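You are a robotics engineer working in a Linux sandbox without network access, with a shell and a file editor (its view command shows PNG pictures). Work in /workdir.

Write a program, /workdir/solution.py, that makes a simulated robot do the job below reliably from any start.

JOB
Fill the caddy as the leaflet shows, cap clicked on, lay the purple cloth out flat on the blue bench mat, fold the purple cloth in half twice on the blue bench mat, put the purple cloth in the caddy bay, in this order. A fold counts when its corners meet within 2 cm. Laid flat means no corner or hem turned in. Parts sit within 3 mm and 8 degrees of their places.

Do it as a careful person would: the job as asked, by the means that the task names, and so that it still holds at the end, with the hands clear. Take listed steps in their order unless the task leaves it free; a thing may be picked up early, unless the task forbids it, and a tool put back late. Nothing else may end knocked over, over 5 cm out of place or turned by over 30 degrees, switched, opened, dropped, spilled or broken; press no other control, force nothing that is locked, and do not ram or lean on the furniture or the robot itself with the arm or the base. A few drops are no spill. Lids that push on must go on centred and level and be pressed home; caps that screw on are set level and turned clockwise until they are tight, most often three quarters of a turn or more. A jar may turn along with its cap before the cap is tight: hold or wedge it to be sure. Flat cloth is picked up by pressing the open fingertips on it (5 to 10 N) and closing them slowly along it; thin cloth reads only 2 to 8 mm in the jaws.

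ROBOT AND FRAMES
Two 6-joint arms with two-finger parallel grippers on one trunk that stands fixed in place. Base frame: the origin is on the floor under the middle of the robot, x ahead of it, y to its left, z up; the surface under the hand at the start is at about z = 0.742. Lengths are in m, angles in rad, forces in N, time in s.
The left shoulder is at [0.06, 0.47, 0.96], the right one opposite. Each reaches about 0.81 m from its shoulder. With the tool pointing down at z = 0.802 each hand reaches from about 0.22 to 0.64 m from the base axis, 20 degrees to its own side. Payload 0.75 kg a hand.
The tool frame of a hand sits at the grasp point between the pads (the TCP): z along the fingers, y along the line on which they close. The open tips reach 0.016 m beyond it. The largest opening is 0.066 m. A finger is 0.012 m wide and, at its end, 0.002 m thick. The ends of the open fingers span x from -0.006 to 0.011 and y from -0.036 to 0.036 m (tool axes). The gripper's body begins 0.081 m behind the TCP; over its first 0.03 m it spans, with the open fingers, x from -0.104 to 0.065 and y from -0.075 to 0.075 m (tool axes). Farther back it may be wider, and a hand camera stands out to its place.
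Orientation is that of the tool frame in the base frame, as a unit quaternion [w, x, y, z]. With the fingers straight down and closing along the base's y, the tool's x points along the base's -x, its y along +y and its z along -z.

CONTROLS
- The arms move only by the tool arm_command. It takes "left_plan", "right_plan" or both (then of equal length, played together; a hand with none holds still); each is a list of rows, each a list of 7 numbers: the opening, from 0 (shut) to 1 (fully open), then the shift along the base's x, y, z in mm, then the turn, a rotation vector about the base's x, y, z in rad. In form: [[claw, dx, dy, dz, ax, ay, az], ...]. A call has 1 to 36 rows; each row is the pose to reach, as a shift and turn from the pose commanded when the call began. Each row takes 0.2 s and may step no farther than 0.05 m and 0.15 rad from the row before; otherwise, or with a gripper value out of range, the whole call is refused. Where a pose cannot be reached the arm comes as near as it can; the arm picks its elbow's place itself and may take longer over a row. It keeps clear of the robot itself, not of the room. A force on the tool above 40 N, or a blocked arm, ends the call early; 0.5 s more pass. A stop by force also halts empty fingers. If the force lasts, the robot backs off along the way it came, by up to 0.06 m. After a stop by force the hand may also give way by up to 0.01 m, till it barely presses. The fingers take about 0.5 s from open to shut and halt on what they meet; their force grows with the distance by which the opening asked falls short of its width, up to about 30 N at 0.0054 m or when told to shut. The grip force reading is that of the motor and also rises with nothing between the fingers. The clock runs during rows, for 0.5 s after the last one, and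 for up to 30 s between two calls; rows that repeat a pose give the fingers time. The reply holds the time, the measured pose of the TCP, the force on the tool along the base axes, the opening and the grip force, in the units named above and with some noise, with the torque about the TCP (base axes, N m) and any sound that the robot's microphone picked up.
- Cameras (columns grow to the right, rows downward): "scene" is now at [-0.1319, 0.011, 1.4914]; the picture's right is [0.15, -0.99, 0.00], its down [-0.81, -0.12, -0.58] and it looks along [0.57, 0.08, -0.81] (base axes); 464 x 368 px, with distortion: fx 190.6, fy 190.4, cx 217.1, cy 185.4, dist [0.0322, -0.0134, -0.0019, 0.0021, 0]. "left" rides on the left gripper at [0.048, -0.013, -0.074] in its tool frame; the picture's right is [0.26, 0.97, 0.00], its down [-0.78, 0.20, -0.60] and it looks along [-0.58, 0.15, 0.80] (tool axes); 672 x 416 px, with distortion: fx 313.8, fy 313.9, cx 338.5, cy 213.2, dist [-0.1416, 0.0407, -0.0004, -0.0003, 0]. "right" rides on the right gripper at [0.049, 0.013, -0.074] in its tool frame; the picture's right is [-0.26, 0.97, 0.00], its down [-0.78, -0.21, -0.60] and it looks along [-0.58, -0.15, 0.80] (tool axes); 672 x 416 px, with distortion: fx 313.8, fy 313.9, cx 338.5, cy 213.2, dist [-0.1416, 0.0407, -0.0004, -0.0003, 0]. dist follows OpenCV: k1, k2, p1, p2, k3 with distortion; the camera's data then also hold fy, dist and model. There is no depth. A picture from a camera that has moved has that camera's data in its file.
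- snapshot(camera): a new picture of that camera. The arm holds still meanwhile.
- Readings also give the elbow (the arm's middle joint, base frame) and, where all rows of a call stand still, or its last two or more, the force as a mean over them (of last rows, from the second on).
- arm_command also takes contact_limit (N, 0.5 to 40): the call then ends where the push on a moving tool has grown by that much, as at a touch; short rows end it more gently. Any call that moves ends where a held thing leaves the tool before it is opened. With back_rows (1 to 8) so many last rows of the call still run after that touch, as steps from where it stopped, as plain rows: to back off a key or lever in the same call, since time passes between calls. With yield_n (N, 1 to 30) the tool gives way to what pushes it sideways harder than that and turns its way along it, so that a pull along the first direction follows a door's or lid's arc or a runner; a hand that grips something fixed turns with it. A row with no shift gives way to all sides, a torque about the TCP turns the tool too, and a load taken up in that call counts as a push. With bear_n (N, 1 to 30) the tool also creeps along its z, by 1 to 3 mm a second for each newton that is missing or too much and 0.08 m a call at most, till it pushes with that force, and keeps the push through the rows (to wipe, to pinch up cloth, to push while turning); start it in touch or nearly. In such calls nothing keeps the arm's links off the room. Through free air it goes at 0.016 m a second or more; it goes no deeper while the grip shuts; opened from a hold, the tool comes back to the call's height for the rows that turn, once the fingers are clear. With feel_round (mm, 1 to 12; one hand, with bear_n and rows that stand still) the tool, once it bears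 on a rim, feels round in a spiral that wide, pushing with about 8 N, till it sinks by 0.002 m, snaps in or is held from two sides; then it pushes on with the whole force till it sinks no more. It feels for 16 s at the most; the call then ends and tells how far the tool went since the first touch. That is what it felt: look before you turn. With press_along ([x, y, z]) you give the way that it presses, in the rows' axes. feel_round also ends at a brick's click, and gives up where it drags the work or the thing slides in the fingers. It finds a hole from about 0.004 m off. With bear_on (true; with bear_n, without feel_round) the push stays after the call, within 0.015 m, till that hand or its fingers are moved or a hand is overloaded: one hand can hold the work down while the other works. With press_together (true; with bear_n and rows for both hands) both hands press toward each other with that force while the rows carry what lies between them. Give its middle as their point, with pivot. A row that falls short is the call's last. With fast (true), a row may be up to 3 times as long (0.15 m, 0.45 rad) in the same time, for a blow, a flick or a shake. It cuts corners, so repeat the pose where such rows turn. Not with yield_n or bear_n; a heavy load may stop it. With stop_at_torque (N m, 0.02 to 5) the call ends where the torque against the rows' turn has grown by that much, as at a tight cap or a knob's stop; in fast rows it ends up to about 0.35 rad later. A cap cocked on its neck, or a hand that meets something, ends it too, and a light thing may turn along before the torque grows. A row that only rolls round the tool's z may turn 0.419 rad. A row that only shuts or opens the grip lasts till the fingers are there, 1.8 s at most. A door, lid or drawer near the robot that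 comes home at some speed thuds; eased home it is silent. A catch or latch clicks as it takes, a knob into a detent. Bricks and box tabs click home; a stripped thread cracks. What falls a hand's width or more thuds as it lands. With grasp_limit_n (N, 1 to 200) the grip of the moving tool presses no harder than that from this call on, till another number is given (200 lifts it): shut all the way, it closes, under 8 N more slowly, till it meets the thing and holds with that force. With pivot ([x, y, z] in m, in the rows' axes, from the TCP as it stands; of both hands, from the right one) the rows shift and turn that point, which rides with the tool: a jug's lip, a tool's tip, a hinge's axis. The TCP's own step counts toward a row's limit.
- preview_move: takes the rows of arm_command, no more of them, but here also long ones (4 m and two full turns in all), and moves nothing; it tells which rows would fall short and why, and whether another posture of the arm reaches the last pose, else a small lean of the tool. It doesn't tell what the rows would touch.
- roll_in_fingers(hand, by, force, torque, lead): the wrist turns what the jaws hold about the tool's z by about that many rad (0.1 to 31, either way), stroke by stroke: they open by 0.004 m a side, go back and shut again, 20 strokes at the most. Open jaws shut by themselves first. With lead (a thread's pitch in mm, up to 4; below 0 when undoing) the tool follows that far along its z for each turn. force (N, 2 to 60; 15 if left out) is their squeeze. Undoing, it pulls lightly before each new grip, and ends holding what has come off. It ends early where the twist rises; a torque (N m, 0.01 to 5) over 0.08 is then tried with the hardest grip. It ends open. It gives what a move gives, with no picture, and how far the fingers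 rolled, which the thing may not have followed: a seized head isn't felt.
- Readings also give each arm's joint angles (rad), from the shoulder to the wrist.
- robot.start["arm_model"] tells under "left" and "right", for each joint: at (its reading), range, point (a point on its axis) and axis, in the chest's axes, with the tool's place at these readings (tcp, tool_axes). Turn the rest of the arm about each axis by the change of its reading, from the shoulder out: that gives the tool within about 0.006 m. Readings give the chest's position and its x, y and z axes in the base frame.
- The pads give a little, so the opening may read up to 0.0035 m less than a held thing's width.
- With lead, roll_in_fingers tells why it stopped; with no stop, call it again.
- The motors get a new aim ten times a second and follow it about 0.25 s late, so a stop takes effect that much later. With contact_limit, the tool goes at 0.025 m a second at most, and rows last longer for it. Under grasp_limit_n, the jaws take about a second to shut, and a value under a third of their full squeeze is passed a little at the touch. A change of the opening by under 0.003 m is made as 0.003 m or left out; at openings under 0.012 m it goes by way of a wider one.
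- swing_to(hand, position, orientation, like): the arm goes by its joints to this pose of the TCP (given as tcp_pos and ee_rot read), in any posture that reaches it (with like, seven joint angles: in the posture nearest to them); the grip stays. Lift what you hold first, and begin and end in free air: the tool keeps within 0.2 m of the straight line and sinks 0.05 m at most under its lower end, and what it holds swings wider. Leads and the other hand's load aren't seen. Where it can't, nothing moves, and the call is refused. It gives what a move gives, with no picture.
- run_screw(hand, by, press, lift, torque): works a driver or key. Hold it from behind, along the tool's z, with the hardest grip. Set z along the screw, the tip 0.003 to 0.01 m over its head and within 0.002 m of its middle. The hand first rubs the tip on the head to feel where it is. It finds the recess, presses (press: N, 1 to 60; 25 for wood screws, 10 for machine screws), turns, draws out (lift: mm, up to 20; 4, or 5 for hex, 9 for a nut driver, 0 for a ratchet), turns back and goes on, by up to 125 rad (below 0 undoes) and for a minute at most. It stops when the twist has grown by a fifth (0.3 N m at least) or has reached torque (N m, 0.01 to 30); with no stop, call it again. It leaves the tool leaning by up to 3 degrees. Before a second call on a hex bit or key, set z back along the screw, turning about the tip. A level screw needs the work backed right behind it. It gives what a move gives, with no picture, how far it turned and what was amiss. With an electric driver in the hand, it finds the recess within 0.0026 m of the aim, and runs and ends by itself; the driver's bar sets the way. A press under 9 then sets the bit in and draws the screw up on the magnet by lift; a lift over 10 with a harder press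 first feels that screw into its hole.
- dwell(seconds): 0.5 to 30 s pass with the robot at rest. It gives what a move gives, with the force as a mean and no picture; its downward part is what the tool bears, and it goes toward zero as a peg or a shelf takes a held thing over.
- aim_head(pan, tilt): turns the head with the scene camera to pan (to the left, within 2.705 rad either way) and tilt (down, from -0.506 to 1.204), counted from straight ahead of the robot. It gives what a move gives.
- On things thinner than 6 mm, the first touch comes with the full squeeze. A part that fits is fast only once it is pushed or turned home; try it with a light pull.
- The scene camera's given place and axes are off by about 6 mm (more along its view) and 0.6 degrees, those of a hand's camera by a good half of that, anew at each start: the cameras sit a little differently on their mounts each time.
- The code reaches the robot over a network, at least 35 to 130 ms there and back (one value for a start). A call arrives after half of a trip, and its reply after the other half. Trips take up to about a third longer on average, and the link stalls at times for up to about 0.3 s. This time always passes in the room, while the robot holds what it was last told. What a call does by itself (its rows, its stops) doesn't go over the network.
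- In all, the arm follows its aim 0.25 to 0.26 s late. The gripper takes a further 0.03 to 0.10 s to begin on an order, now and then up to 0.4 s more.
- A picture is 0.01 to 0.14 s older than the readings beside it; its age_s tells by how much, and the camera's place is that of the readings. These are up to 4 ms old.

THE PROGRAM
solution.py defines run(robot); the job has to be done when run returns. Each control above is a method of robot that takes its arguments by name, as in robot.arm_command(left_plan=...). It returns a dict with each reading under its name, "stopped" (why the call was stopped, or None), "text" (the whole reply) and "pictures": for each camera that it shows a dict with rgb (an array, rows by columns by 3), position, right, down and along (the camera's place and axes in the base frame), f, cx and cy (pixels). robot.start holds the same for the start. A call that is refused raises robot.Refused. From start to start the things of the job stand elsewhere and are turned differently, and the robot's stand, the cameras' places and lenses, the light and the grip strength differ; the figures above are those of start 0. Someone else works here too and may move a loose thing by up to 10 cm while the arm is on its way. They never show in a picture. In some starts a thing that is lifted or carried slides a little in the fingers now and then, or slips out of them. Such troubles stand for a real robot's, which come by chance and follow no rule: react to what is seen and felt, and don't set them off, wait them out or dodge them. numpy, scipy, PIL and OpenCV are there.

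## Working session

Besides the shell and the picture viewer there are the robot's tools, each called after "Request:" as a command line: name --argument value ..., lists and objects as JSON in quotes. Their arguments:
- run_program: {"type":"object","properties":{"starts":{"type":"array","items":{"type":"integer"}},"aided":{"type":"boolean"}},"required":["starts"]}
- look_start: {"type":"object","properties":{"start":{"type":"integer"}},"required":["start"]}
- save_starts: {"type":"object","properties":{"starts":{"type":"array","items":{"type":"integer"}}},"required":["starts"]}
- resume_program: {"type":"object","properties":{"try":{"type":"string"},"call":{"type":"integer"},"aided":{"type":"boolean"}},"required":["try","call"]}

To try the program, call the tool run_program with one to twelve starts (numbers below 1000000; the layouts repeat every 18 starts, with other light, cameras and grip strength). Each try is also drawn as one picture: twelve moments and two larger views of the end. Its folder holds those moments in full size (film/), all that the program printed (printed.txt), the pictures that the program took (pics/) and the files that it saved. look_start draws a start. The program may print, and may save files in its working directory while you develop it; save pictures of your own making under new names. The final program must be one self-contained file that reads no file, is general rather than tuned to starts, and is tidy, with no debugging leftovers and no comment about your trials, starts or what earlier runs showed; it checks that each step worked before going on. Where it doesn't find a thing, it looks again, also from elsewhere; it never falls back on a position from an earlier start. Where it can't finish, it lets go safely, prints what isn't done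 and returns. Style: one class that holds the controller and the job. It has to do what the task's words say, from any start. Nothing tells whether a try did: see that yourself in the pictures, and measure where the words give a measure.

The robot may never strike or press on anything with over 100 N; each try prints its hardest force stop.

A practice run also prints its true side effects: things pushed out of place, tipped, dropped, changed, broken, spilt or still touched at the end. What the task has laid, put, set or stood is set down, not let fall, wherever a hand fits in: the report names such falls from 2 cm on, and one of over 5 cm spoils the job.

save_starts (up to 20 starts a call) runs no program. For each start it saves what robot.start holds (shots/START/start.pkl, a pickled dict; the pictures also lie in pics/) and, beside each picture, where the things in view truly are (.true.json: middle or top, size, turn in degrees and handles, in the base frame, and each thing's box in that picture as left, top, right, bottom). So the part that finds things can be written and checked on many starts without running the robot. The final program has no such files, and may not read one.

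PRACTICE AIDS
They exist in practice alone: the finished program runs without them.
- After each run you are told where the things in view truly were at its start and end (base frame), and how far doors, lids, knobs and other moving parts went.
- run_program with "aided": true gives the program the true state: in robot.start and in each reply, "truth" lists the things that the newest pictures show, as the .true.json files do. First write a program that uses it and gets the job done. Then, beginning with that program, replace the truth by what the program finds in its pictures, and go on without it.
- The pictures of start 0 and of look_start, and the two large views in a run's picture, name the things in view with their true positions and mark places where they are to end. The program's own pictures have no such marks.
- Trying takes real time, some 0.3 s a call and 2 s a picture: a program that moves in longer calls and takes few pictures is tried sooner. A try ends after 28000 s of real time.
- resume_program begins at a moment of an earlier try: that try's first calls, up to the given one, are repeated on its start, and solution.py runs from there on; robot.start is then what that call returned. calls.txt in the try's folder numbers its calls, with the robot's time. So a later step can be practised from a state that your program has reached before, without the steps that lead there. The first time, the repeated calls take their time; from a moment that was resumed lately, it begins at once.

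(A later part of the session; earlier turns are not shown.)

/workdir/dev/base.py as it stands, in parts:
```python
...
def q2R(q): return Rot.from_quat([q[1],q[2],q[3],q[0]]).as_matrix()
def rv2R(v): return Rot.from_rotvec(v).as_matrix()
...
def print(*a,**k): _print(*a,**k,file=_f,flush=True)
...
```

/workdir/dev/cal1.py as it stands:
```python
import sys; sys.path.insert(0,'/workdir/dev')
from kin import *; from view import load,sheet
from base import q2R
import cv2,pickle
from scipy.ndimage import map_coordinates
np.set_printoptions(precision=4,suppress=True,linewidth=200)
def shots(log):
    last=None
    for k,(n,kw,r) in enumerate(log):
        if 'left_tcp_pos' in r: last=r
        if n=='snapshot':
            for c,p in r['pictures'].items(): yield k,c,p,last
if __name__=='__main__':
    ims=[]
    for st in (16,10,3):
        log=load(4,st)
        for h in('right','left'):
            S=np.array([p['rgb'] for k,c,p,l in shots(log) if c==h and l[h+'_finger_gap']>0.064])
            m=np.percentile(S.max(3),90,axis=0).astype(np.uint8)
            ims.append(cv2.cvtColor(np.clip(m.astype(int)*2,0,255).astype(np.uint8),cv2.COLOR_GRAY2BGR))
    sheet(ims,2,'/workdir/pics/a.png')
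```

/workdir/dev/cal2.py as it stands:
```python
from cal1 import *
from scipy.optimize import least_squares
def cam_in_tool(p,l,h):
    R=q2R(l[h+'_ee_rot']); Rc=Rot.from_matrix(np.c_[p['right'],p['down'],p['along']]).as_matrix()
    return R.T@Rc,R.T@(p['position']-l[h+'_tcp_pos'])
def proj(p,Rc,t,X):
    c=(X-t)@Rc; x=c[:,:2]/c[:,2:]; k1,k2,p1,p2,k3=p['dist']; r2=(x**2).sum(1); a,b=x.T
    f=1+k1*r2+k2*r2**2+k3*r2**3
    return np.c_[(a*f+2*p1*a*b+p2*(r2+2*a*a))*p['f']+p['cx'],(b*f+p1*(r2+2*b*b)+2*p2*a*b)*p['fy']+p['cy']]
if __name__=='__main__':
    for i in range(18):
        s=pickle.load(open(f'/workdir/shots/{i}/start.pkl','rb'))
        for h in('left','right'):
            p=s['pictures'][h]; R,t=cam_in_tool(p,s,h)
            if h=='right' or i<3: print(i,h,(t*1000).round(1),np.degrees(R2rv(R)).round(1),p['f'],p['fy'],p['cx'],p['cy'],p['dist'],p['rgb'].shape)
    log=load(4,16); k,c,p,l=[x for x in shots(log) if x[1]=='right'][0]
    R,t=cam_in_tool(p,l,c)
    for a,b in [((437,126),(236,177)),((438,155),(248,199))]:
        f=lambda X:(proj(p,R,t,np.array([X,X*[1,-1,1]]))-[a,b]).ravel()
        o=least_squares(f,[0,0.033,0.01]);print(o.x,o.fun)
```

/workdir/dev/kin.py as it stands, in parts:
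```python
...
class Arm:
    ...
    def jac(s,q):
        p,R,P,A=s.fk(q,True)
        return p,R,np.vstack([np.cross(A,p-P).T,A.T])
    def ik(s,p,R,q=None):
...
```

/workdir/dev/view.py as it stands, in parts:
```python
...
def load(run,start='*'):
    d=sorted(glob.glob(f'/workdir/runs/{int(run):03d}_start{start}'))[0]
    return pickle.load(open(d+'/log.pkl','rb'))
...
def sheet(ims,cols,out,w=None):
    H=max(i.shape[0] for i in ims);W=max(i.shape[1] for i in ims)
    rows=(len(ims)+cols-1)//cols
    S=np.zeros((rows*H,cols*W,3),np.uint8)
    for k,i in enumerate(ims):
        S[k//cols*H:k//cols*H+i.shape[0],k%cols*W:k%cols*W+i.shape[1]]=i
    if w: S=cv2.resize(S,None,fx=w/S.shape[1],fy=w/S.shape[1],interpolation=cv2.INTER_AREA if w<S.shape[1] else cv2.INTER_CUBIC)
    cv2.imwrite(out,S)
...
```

```bash
cd /workdir; cut -c1-700 runs/005*/log.txt
```

```text
#1 t=2.7 go [0.3  0.45 1.05] err [ 5.3 -3.   4.2] [-0.7  0.1  0.2] left p=[0.3053, 0.447, 1.0542] F=[1.6, -0.6, 0.8] gap=0.066 gf=0.0 stop=None wall=2.7 
#2 t=4.7 go [ 0.45 -0.3   0.9 ] err [-2.2  0.3  7. ] [0.6 0.4 0.3] right p=[0.4478, -0.2997, 0.907] F=[0.7, 1.5, 1.7] gap=0.066 gf=0.0 stop=None wall=2.8 
[0, 0, 0] 3 cmd [0. 0. 0.] got [ 0.   0.5 -0.4] [0.9, 0.9, 1.6] 5.8 None
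[0, 0, 0] 10 cmd [0. 0. 0.] got [-0.4  0.1 -1.1] [-0.5, 1.0, 0.3] 8.4 None
[1. 0. 0.] 1 cmd [1. 0. 0.] got [-0.2  0.1 -2.5] [-0.2, 0.2, 1.6] 9.2 None
[1. 0. 0.] 1 cmd [2. 0. 0.] got [-0.6  0.1 -3.9] [-1.0, -0.5, 1.8] 9.9 None
[1. 0. 0.] 1 cmd [3. 0. 0.] got [-0.5 -0.3 -5.2] [-2.3, -0.3, 1.0] 10.7 None
[1. 0. 0.] 1 cmd [4. 0. 0.] got [-0.4 -0.3 -5.2] [-2.0, 0.3, -0.1] 11.5 None
[1. 0. 0.] 1 cmd [5. 0. 0.] got [-0.6 -0.4 -6.5] [-3.1, -0.1, 0.3] 12.3 None
[-1. -0. -0.] 1 cmd [4. 0. 0.] got [-0.4 -0.4 -6.4] [-1.0, 0.0, 0.5] 13.1 None
[-1. -0. -0.] 1 cmd [3. 0. 0.] got [-0.3 -0.4 -6.4] [-1.5, -0.8, 0.3] 13.8 None
[-1. -0. -0.] 1 cmd [2. 0. 0.] got [-0.3 -0.4 -6.4] [0.9, -0.6, 0.5] 14.6 None
[-1. -0. -0.] 1 cmd [1. 0. 0.] got [-0.2 -0.6 -6.4] [0.8, -0.8, -0.5] 15.4 None
[-1. -0. -0.] 1 cmd [0. 0. 0.] got [-0.2 -0.7 -6.4] [1.9, 0.2, -0.4] 16.2 None
[-1. -0. -0.] 1 cmd [-1.  0.  0.] got [-0.6 -0.9 -6.9] [2.9, 1.3, -0.1] 16.9 None
[-1. -0. -0.] 1 cmd [-2.  0.  0.] got [-1.  -1.  -7.5] [2.1, 1.2, -0.3] 17.7 None
[-1. -0. -0.] 1 cmd [-3.  0.  0.] got [-2.  -1.7 -8.5] [3.2, 2.0, -0.8] 18.5 None
[3. 0. 0.] 1 cmd [0. 0. 0.] got [-2.1 -1.6 -8.5] [0.1, 0.5, -0.2] 19.3 None
[3. 0. 0.] 1 cmd [3. 0. 0.] got [-1.6 -1.1 -7.8] [-2.1, -1.1, -0.1] 20.0 None
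[-3. -0. -0.] 1 cmd [0. 0. 0.] got [-1.6 -1.  -7.7] [0.8, 0.7, 0.2] 20.8 None
[0. 1. 0.] 1 cmd [0. 1. 0.] got [-1.5 -1.3 -7.7] [1.3, 0.5, -0.5] 21.6 None
[0. 1. 0.] 1 cmd [0. 2. 0.] got [-1.4 -1.5 -7.6] [0.4, 0.1, -0.3] 22.4 None
[0. 1. 0.] 1 cmd [0. 3. 0.] got [-1.2 -1.9 -7.5] [-0.6, -0.1, 1.0] 23.1 None
[0. 1. 0.] 1 cmd [0. 4. 0.] got [-1.4 -1.3 -7.6] [-1.1, -0.6, -0.6] 23.9 None
[0. 1. 0.] 1 cmd [0. 5. 0.] got [-1.7 -0.6 -7.4] [-0.8, -1.1, -0.8] 24.7 None
[-0. -1. -0.] 1 cmd [0. 4. 0.] got [-1.7 -0.4 -7.3] [-0.2, -0.6, -0.7] 25.5 None
[-0. -1. -0.] 1 cmd [0. 3. 0.] got [-1.7 -0.3 -7.3] [-0.6, -0.3, -1.1] 26.2 None
[-0. -1. -0.] 1 cmd [0. 2. 0.] got [-1.8  0.3 -7.3] [0.2, -0.5, 0.0] 27.0 None
[-0. -1. -0.] 1 cmd [0. 1. 0.] got [-1.9  0.5 -7.3] [-0.6, 0.4, -0.6] 27.8 None
[-0. -1. -0.] 1 cmd [0. 0. 0.] got [-1.3 -0.1 -7.2] [-0.4, 1.1, -0.1] 28.6 None
[-0. -1. -0.] 1 cmd [ 0. -1.  0.] got [-1.  -0.8 -7.1] [1.7, 0.7, 0.3] 29.4 None
[-0. -1. -0.] 1 cmd [ 0. -2.  0.] got [-1.1 -0.8 -7.1] [1.2, 1.5, -0.2] 30.1 None
[-0. -1. -0.] 1 cmd [ 0. -3.  0.] got [-0.4 -2.3 -7.3] [2.3, 1.3, -0.1] 30.9 None
[0. 3. 0.] 1 cmd [0. 0. 0.] got [-0.2 -2.8 -7.3] [1.6, 0.1, -0.9] 31.7 None
[0. 3. 0.] 1 cmd [0. 3. 0.] got [-1.5 -1.2 -7.3] [-1.3, -1.9, -1.0] 32.5 None
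[-0. -3. -0.] 1 cmd [0. 0. 0.] got [-1.6 -1.  -7.3] [-0.5, -0.1, 0.1] 33.2 None
[0. 0. 1.] 1 cmd [0. 0. 1.] got [-1.7 -0.9 -7.4] [0.9, 1.5, -0.4] 34.0 None
[0. 0. 1.] 1 cmd [0. 0. 2.] got [-2.1 -1.  -7.9] [-0.3, 1.0, -1.6] 34.8 None
[0. 0. 1.] 1 cmd [0. 0. 3.] got [-2.5 -1.1 -8. ] [0.1, 0.7, -0.8] 35.5 None
[0. 0. 1.] 1 cmd [0. 0. 4.] got [-3.1 -1.2 -8. ] [0.6, -0.3, -1.1] 36.3 None
[0. 0. 1.] 1 cmd [0. 0. 5.] got [-3.6 -1.3 -8.1] [-0.2, -0.4, -3.4] 37.1 None
[-0. -0. -1.] 1 cmd [0. 0. 4.] got [-3.5 -1.3 -7.9] [0.9, 0.8, -2.2] 37.9 None
[-0. -0. -1.] 1 cmd [0. 0. 3.] got [-3.4 -1.3 -7.8] [-0.2, 0.3, -0.6] 38.6 None
[-0. -0. -1.] 1 cmd [0. 0. 2.] got [-3.1 -1.1 -7.5] [-1.2, -0.6, -1.8] 39.4 None
[-0. -0. -1.] 1 cmd [0. 0. 1.] got [-2.  -0.7 -7. ] [-0.2, 0.2, 0.3] 40.2 None
[-0. -0. -1.] 1 cmd [0. 0. 0.] got [-1.6 -0.5 -6.7] [-0.1, -0.5, 0.9] 41.0 None
[-0. -0. -1.] 1 cmd [ 0.  0. -1.] got [-1.6 -0.3 -6.5] [-0.5, 1.0, 0.8] 41.7 None
[-0. -0. -1.] 1 cmd [ 0.  0. -2.] got [-0.4 -0.1 -6.1] [-0.2, 0.8, 1.0] 42.5 None
[-0. -0. -1.] 1 cmd [ 0.  0. -3.] got [-0.2  0.  -6.1] [-0.4, 0.6, 1.4] 43.3 None
[0. 0. 3.] 1 cmd [0. 0. 0.] got [-1.  -0.5 -6.6] [0.3, 0.9, 0.1] 44.1 None
[0. 0. 3.] 1 cmd [0. 0. 3.] got [-2.4 -1.2 -7.3] [0.7, 0.6, -0.1] 44.8 None
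[-0. -0. -3.] 1 cmd [0. 0. 0.] got [-2.  -0.9 -7. ] [1.2, 0.3, -0.8] 45.6 None
[ 0  0 20] 1 cmd [ 0.  0. 20.] got [-3.6 -2.   4.9] [-0.8, 0.5, -2.4] 46.4 None
[0, 0, 0] 3 cmd [ 0.  0. 20.] got [-3.9 -2.4  5.5] [-0.1, 0.9, -1.7] 47.5 None
[  0   0 -20] 1 cmd [0. 0. 0.] got [ 0.2  0.2 -1. ] [0.0, -0.1, 2.1] 48.3 None
[0, 0, 0] 3 cmd [0. 0. 0.] got [ 0.4  0.1 -1.8] [0.0, -1.0, 1.9] 49.5 None
[20  0  0] 1 cmd [20.  0.  0.] got [15.1 -1.4 -6. ] [-2.6, -0.4, -0.4] 50.2 None
[0, 0, 0] 3 cmd [20.  0.  0.] got [15.6 -1.1 -6. ] [-2.7, -0.3, 0.4] 51.4 None
[-20   0   0] 1 cmd [0. 0. 0.] got [  2.2  -4.1 -10. ] [3.0, 1.2, -0.1] 52.2 None
[0, 0, 0] 3 cmd [0. 0. 0.] got [ 1.5 -4.3 -9.8] [4.1, 0.2, -0.9] 53.4 None
[ 0 20  0] 1 cmd [ 0. 20.  0.] got [-2.7 14.2 -7.3] [-2.5, -1.2, 0.2] 54.1 None
[0, 0, 0] 3 cmd [ 0. 20.  0.] got [-1.6 14.4 -7. ] [-2.5, -2.2, 0.6] 55.3 None
[  0 -20   0] 1 cmd [0. 0. 0.] got [  0.2  -0.7 -10.3] [2.5, 2.9, -1.8] 56.1 None
[0, 0, 0] 3 cmd [0. 0. 0.] got [ -0.3  -0.8 -10.3] [2.7, 1.9, -0.8] 57.3 None
[ 0  0 20] 1 cmd [ 0.  0. 20.] got [-2.3 -2.3  3.8] [-0.7, 0.5, -2.2] 58.0 None
[0, 0, 0] 3 cmd [ 0.  0. 20.] got [-2.3 -2.   4.4] [-0.4, 0.9, -1.9] 59.2 None
[  0   0 -20] 1 cmd [0. 0. 0.] got [ 1.4  0.1 -2.8] [1.7, -0.2, 1.4] 60.0 None
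[0, 0, 0] 3 cmd [0. 0. 0.] got [ 1.1  0.1 -3.5] [1.2, -0.2, 1.2] 61.2 None
#69 t=62.9 go [ 0.33 -0.15  0.85] err [-3.1 -7.5 -0.9] [-1.1 -0.3  0.1] right p=[0.3269, -0.1575, 0.8491] F=[-1.9, -3.0, -0.3] gap=0.066 gf=0.0 stop=None wall=1.8 
right 0 0 right hand would fall short: row 7, 8, 9, 10, 11 (row 7: the arm would meet the robot's body; short by 0.02 m and 0.0 rad; no clear posture reaches the last pose from here)
right 0 -0.4 right hand would fall short: row 9, 10, 11 (row 9: the arm would meet the robot's body; short by 0.015 m and 0.0 rad; no clear posture reaches the last pose from here)
right 0 0.4 right hand would fall short: row 5, 6, 7, 8, 9, 10, 11 (row 5: the arm would meet the robot's body; short by 0.017 m and 0.0 rad; no clear posture reaches the last pose from here)
right 1.57 0 right hand would fall short: row 6, 7, 8, 9, 10, 11 (row 6: the arm would meet the robot's body; short by 0.004 m and 0.0 rad; no clear posture reaches the last pose from here)
right 1.57 0.5 right hand would fall short: row 6, 7, 8, 9, 10, 11 (row 6: the arm would meet the robot's body; short by 0.019 m and 0.0 rad; no clear posture reaches the last pose from here)
right 0.8 0.5 right hand would fall short: row 5, 6, 7, 8, 9, 10, 11 (row 5: the arm would meet the robot's body; short by 0.015 m and 0.0 rad; no clear posture reaches the last pose from here)
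#76 t=65.7 go [ 0.3  -0.45  1.05] err [ 0.2 10.7 -0.5] [ 0.9  1.  -0.7] right p=[0.3002, -0.4393, 1.0495] F=[0.0, 0.4, -1.6] gap=0.066 gf=0.1 stop=None wall=1.4 
#77 t=68.2 go [0.33 0.15 0.85] err [-7.1  9.  -1.1] [ 0.8 -0.2 -0.1] left p=[0.3229, 0.159, 0.8489] F=[-1.8, 1.7, 0.2] gap=0.066 gf=0.0 stop=None wall=1.5 
left 0 0 left hand would fall short: row 7, 8, 9, 10, 11 (row 7: the arm would meet the robot's body; short by 0.02 m and 0.0 rad; no clear posture reaches the last pose from here)
left 0 -0.4 left hand would fall short: row 9, 10, 11 (row 9: the arm would meet the robot's body; short by 0.015 m and 0.0 rad; no clear posture reaches the last pose from here)
left 0 0.4 left hand would fall short: row 5, 6, 7, 8, 9, 10, 11 (row 5: the arm would meet the robot's body; short by 0.017 m and 0.0 rad; no clear posture reaches the last pose from here)
left -1.57 0 left hand would fall short: row 6, 7, 8, 9, 10, 11 (row 6: the arm would meet the robot's body; short by 0.004 m and 0.0 rad; no clear posture reaches the last pose from here)
left -1.57 0.5 left hand would fall short: row 6, 7, 8, 9, 10, 11 (row 6: the arm would meet the robot's body; short by 0.019 m and 0.0 rad; no clear posture reaches the last pose from here)
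left -0.8 0.5 left hand would fall short: row 5, 6, 7, 8, 9, 10, 11 (row 5: the arm would meet the robot's body; short by 0.015 m and 0.0 rad; no clear posture reaches the last pose from here)
#84 t=71.0 go [0.3  0.45 1.05] err [ 1.3 -6.7 -5.4] [-0.7  0.7  0.1] left p=[0.3013, 0.4433, 1.0446] F=[-0.1, -1.2, -1.6] gap=0.066 gf=0.0 stop=None wall=1.6 
{'stopped': None, 'text': "left hand would fall short: row 5, 6, 7, 8, 9, 10, 11 (row 5: the arm would meet the robot's body; short by 0.015 m and 0.0 rad; no clear posture reaches the last pose from here)", 'left hand would fall short': "row 5, 6, 7, 8, 9, 10, 11 (row 5: the arm would meet the robot's body; short by 0.015 m and 0.0 rad; no clear posture reaches the last pose from here)", 'pictures': {}, 'wall': 0.2442922592163086}
```

```bash
cd /workdir; cat > dev/fr1.py <<'EOF'
from cal2 import *
def track(log,h):
    st=log[0][2]; A=Arm(st,h); pc=np.array(st[h+'_tcp_pos']); Rc=q2R(st[h+'_ee_rot']); qc=A.at.copy(); out=[]
    for k,(n,kw,r) in enumerate(log):
        if n!='arm_command' or h+'_plan' not in kw: continue
        row=np.array(kw[h+'_plan'][-1]); pc=pc+row[1:4]/1000; Rc=rv2R(row[4:])@Rc
        if r['stopped'] or 'short' in r['text']: print('stop',k); break
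        q=np.array(r[h+'_joint angles'])[A.J]; qc,e=A.ik(pc,Rc,q); p,R,J=A.jac(q)
        out.append((k,q,qc,J.T@np.r_[r[h+'_contact_force'],r[h+'_torque']]))
    return out
if __name__=='__main__':
    T=track(load(5),'right')
    for i,(k,q,qc,tau) in enumerate(T):
        if i and (i<18 or i>48): print(k,'q',((q-T[0][1])*1000).round(0),'cmd-q',((qc-q)*1000).round(0),'tau',tau.round(2))
    for run,st,h in((4,16,'right'),(4,10,'right'),(4,3,'right'),(4,16,'left')):
        T=track(load(run,st),h); E=np.array([t[2]-t[1] for t in T]); Ta=np.array([t[3] for t in T]); Q=np.array([t[1] for t in T]); S=np.sign(np.diff(Q,axis=0)); big=np.abs(np.diff(Q,axis=0))>0.03
        print(st,h)
        for j in range(6):
            e=E[1:,j]*1000; up=e[big[:,j]&(S[:,j]>0)]; dn=e[big[:,j]&(S[:,j]<0)]
            print('  j',j,'up %.1f+-%.1f dn %.1f+-%.1f'%(np.median(up),up.std(),np.median(dn),dn.std()),'Kp',np.polyfit(E[:,j],Ta[:,j],1).round(2))
EOF
python3 dev/fr1.py
```

```text
3 q [ 0.  0.  2.  3. -5. -5.] cmd-q [  5.  19.  -0. -49. -12.  51.] tau [ 0.16 -0.69 -0.91  0.01 -0.31  0.02]
4 q [ 0.  0.  4.  3. -5. -5.] cmd-q [  5.  19.  -2. -49. -12.  51.] tau [ 0.42 -0.09 -0.06  0.13 -0.01  0.04]
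5 q [ 0.  3.  4.  3. -7. -5.] cmd-q [  4.  19.  -6. -48.  -9.  48.] tau [ 0.09 -0.63 -0.46  0.06 -0.09  0.04]
6 q [ 0.  7.  4.  3. -7. -5.] cmd-q [  3.  17.  -9. -46.  -9.  45.] tau [-0.05 -0.63 -0.14 -0.    0.1   0.02]
7 q [ -2.  10.   4.   9.  -7. -12.] cmd-q [  3.  17. -13. -50.  -8.  49.] tau [ 0.22 -0.25  0.48  0.08  0.33  0.04]
8 q [ -2.  10.   4.   9.  -7. -12.] cmd-q [  2.  19. -16. -49.  -7.  47.] tau [0.41 0.16 0.65 0.12 0.31 0.03]
9 q [ -2.  14.   4.   9.  -7. -12.] cmd-q [  1.  18. -19. -47.  -6.  44.] tau [0.5  0.04 0.9  0.15 0.44 0.01]
10 q [ -2.  14.   4.   9.  -7. -12.] cmd-q [  2.  15. -16. -49.  -7.  47.] tau [ 0.16 -0.14  0.17  0.05  0.12  0.01]
11 q [ -2.  14.   4.   9.  -7. -12.] cmd-q [  3.  13. -13. -50.  -8.  49.] tau [-0.11  0.03  0.56  0.05  0.34  0.06]
12 q [ -2.  14.   4.   9.  -7. -12.] cmd-q [  5.  10.  -9. -52.  -9.  52.] tau [-0.4  -0.15 -0.28 -0.04 -0.04  0.03]
13 q [ -2.  14.   4.   5.  -7. -12.] cmd-q [  6.   8.  -6. -50.  -9.  55.] tau [-0.45  0.21  0.05 -0.1   0.02 -0.01]
14 q [ -2.  14.   4.   5.  -9. -12.] cmd-q [  7.   5.  -2. -51.  -8.  58.] tau [-0.21  0.12 -0.45 -0.08 -0.21 -0.03]
15 q [ -2.  14.   5.   5.  -9. -12.] cmd-q [  9.   3.   0. -53.  -9.  60.] tau [ 0.02 -0.14 -1.08 -0.06 -0.54 -0.03]
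16 q [ -2.  14.   7.   5.  -9. -12.] cmd-q [ 10.   0.   2. -55. -10.  63.] tau [ 0.13  0.01 -0.73  0.02 -0.38 -0.  ]
17 q [ -2.  14.  11.   2. -11.  -9.] cmd-q [ 11.  -2.   1. -53.  -8.  63.] tau [ 0.25  0.17 -1.    0.03 -0.53 -0.01]
18 q [ -2.  14.  11.   3. -11.  -9.] cmd-q [  7.   5.  -9. -49.  -6.  55.] tau [ 0.16  0.09 -0.02  0.05 -0.02  0.02]
19 q [ -2.  14.   9.   7. -11. -10.] cmd-q [  3.  13. -18. -48.  -4.  47.] tau [-0.11  0.14  0.83  0.03  0.39  0.04]
51 q [-2. 12.  7.  5. -4. -9.] cmd-q [  7.   1.  -9. -48.  -3.  51.] tau [ 0.12 -0.06 -0.33  0.   -0.2  -0.01]
52 q [-2. 12.  7.  5. -5. -9.] cmd-q [  7.   7.  -5. -51. -12.  55.] tau [-0.08  0.31 -0.12 -0.03 -0.09 -0.01]
53 q [ -2. -14. -12.  14.  52. -16.] cmd-q [  7.  -6. -15. -41.  -2.  40.] tau [0.32 0.96 0.93 0.11 0.23 0.01]
54 q [ -2. -14. -12.  14.  54. -17.] cmd-q [  7.  -6. -15. -41.  -4.  41.] tau [0.36 0.65 0.43 0.1  0.04 0.  ]
55 q [ -2.   1.   2.   5.  -5. -12.] cmd-q [  7.  18.  -0. -51. -12.  58.] tau [-0.03 -0.85 -0.66  0.   -0.15  0.01]
56 q [ -2.   3.   4.   3.  -9. -12.] cmd-q [  7.  16.  -2. -49.  -8.  58.] tau [-0.34 -0.75 -0.47 -0.14 -0.06 -0.05]
57 q [-23.  52. -50.  31.   7. -52.] cmd-q [  4.  18. -19. -46.  -7.  46.] tau [ 0.27  0.28  0.97  0.05  0.43 -0.  ]
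58 q [-23.  54. -52.  33.   7. -54.] cmd-q [  4.  16. -17. -48.  -7.  48.] tau [0.27 0.01 0.8  0.14 0.44 0.07]
59 q [-14.  26.  -2.  10. -11. -21.] cmd-q [ 19.  -7.   4. -56.  -6.  67.] tau [-0.02 -0.07 -1.02 -0.04 -0.47 -0.01]
60 q [-14.  22.   4.   9. -12. -21.] cmd-q [ 19.  -3.  -2. -55.  -5.  67.] tau [-0.59  0.17 -1.03 -0.18 -0.54 -0.02]
61 q [ 42.  27. -12. -44.   0.  75.] cmd-q [ 16.  17. -21. -53.   0.  62.] tau [-0.02  0.    0.83  0.04  0.39  0.02]
62 q [ 42.  29. -17. -47.   1.  77.] cmd-q [ 16.  15. -16. -50.  -1.  60.] tau [-0.38 -0.11  0.89 -0.02  0.49  0.01]
63 q [ -2.  24.   2.   2. -11.  -5.] cmd-q [  7.  -5.  -0. -48.  -6.  51.] tau [ 0.69  0.6  -0.58  0.13 -0.42 -0.  ]
64 q [ -2.  22.   4.   5. -12.  -9.] cmd-q [  7.  -3.  -2. -51.  -5.  55.] tau [ 0.24  0.2  -0.82  0.02 -0.44  0.01]
65 q [ -2.  -9. -16.  10.  50. -10.] cmd-q [  7. -11. -11. -37.  -0.  34.] tau [0.27 0.9  0.84 0.09 0.21 0.02]
66 q [ -2.  -9. -17.  10.  52. -10.] cmd-q [  7. -11. -10. -37.  -2.  34.] tau [0.37 0.74 0.58 0.13 0.09 0.04]
67 q [ -2.   8.   0.   3. -11. -10.] cmd-q [  7.  11.   2. -49.  -6.  56.] tau [-0.34 -0.61 -0.92 -0.13 -0.31 -0.04]
68 q [ -2.   8.   2.   2. -14.  -9.] cmd-q [  7.  11.  -0. -48.  -3.  55.] tau [-0.24 -0.49 -0.68 -0.12 -0.2  -0.05]
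69 q [ 435.  295. -309.   96.  516.  656.] cmd-q [ -1.  28. -36.   7.  13.   1.] tau [-0.2   0.5   1.35 -0.11  0.69 -0.01]
76 q [-325. -453. -119.  132. 1080. -101.] cmd-q [ -6.   5.   3. -14. -17. -12.] tau [ 0.04  0.37  0.45  0.07 -0.04  0.06]
16 right
  j 0 up -1.7+-4.9 dn -4.4+-6.5 Kp [-0.49 -0.05]
  j 1 up 12.4+-7.9 dn -8.9+-13.3 Kp [-1.68  0.13]
  j 2 up 9.1+-11.2 dn -17.4+-9.7 Kp [-55.72  -0.05]
  j 3 up 17.7+-7.2 dn 11.1+-8.6 Kp [-3.8   0.04]
  j 4 up -1.5+-11.3 dn -12.5+-11.6 Kp [16.22  0.17]
  j 5 up 2.1+-9.7 dn -11.0+-6.7 Kp [-2.65 -0.02]
10 right
  j 0 up 12.8+-11.7 dn 8.1+-6.5 Kp [-7.96  0.07]
  j 1 up 16.8+-4.4 dn -4.4+-8.5 Kp [-4.2   0.21]
  j 2 up 5.1+-9.4 dn -21.0+-8.3 Kp [-44.55  -0.05]
  j 3 up -10.5+-5.7 dn -16.0+-14.6 Kp [1.76 0.02]
  j 4 up 3.1+-12.2 dn -21.4+-15.9 Kp [6.92 0.14]
  j 5 up 11.9+-22.5 dn 7.7+-5.7 Kp [-0.63  0.01]
3 right
  j 0 up 6.9+-6.3 dn 1.7+-5.2 Kp [-11.73   0.06]
  j 1 up 8.6+-4.4 dn -6.7+-6.2 Kp [-4.96  0.1 ]
  j 2 up 10.0+-5.0 dn -13.7+-6.1 Kp [-61.15  -0.04]
  j 3 up -8.9+-11.3 dn -7.6+-9.7 Kp [-4.12 -0.01]
  j 4 up 1.8+-6.2 dn -10.0+-6.1 Kp [24.45  0.17]
  j 5 up 8.4+-8.5 dn 2.4+-8.7 Kp [-1.26  0.  ]
16 left
  j 0 up 12.1+-3.6 dn 7.6+-4.9 Kp [-30.3    0.26]
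  j 1 up 6.0+-8.2 dn -20.5+-8.6 Kp [28.75  0.29]
  j 2 up 6.9+-11.0 dn -19.0+-15.3 Kp [-50.12   0.16]
  j 3 up -20.5+-7.9 dn -25.1+-6.8 Kp [-2.25 -0.08]
  j 4 up -5.7+-11.9 dn -9.6+-12.7 Kp [23.3   0.35]
  j 5 up 14.2+-8.0 dn 14.1+-8.9 Kp [-0.42  0.01]
```

```bash
cd /workdir; cat > dev/col1.py <<'EOF'
from cal2 import *
import json
ims=[]
for i in range(18):
    s=pickle.load(open(f'/workdir/shots/{i}/start.pkl','rb')); T={t['name']:t for t in json.load(open(f'/workdir/shots/{i}/pics/000_scene.true.json'))['things']}
    mat=np.array(T['blue bench mat']['top']); p=s['pictures']['scene']; R=np.c_[p['right'],p['down'],p['along']]
    pts=np.array([mat+[-0.15,0.15,0],mat+[-0.12,-0.185,0.004],mat+[-0.022,-0.155,0.028],mat+[-0.18,0.39,0],T['purple cloth']['centre']])
    U=proj(p,R,p['position'],pts).round().astype(int)
    im=p['rgb']; cols=[np.median(im[v-1:v+2,u-1:u+2].reshape(-1,3),0).astype(int) for u,v in U]
    o=[]
    for h in('left','right'):
        a=s['pictures'][h]['rgb'].reshape(-1,3).astype(float); b=a[(a[:,2]>1.5*a[:,0])&(a[:,1]>1.15*a[:,0])&(a[:,2]>50)]; c=a[(a[:,2]>1.4*a[:,1])&(a[:,0]>1.15*a[:,1])&(a[:,2]>50)]
        o.append(np.median(b,0).astype(int) if len(b)>500 else None)
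        if h=='left': o.append(np.median(c,0).astype(int) if len(c)>100 else None)
    print(i,*cols,'|',*o)
    if 'leaflet' in T and len(ims)<4:
        L=T['leaflet']; Rz=rv2R([0,0,np.radians(L['yaw']+90)]); c0=np.array([*L['centre'][:2],0.742])
        big=cv2.resize(im[...,::-1],None,fx=4,fy=4,interpolation=cv2.INTER_CUBIC)
        for X in[(-0.0965,.21,0),(-0.0965,-.21,0),(0,.21,.265),(0,-.21,.265),(0.0965,-.21,0)]:
            u=proj(p,R,p['position'],(c0+Rz@X)[None])[0]; cv2.circle(big,tuple((u*4+1.5).astype(int)),3,(0,0,255),-1)
        u=(proj(p,R,p['position'],np.array([L['centre']]))[0]*4).astype(int); ims.append(big[max(u[1]-220,0):u[1]+220,u[0]-240:u[0]+240])
sheet(ims,4,'/workdir/pics/a.png')
EOF
python3 dev/col1.py
```

```text
0 [ 52  79 128] [225 235 238] [49 53 62] [134 147 162] [ 70  55 116] | [ 54  80 132] [114  86 180] [ 49  73 120]
1 [ 55  77 113] [243 241 225] [51 53 54] [150 154 156] [ 95  71 134] | [ 45  65 101] [ 93  71 140] [ 51  76 112]
2 [40 61 95] [198 204 199] [44 48 52] [122 133 141] [109  84 163] | [ 47  69 107] [103  78 153] [ 52  76 119]
3 [ 62  84 122] [245 236 219] [57 57 56] [133 132 131] [ 89  63 116] | [ 63  86 122] [117  83 151] [ 61  84 122]
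4 [ 59  85 130] [255 255 254] [59 64 69] [146 156 165] [ 97  74 147] | [ 59  88 129] [112  87 166] [ 50  74 115]
5 [ 54  74 104] [252 244 218] [54 53 51] [153 155 148] [70 52 90] | [ 64  89 126] [130  95 169] [ 55  78 109]
6 [46 63 96] [193 186 178] [43 43 45] [113 114 120] [64 47 92] | [ 58  78 121] [106  76 150] [ 53  78 121]
7 [43 61 90] [198 197 182] [39 42 43] [111 116 116] [69 53 92] | [ 53  80 122] [ 90  70 140] [ 50  73 108]
8 [ 54  76 114] [206 207 198] [48 51 54] [116 123 127] [64 49 93] | [ 70  90 132] [125  85 163] [ 54  76 116]
9 [40 58 90] [180 183 178] [35 38 41] [100 108 114] [63 47 98] | [41 60 94] [ 84  62 128] [ 50  70 107]
10 [ 43  65 104] [194 201 203] [39 44 51] [114 127 138] [62 50 97] | [ 56  83 132] [110  85 171] [ 66  97 153]
11 [ 53  70 105] [240 227 210] [52 50 52] [152 149 149] [108  78 142] | [ 51  69 102] [111  80 141] [ 58  82 118]
12 [ 60  87 141] [250 252 251] [60 65 74] [130 140 153] [ 75  64 116] | [ 68 104 170] [124 100 208] [ 54  77 121]
13 [ 56  79 122] [240 240 237] [54 56 61] [ 94  98 106] [63 49 94] | [ 56  79 123] [ 94  69 140] [ 61  80 115]
14 [ 53  71 106] [224 225 214] [50 51 51] [128 131 129] [109  77 145] | [ 71  95 136] [138  96 180] [ 67  86 122]
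15 [ 55  79 120] [230 228 218] [52 55 58] [145 150 154] [124  90 177] | [ 59  86 131] [115  86 168] [ 70  97 138]
16 [ 56  77 113] [255 252 236] [57 59 59] [158 161 160] [123 100 156] | [ 55  77 112] [ 97  72 133] [ 50  70 100]
17 [ 50  73 108] [210 212 196] [48 51 51] [132 138 140] [ 99  73 139] | [ 53  75 117] [107  79 155] [ 52  78 123]
```

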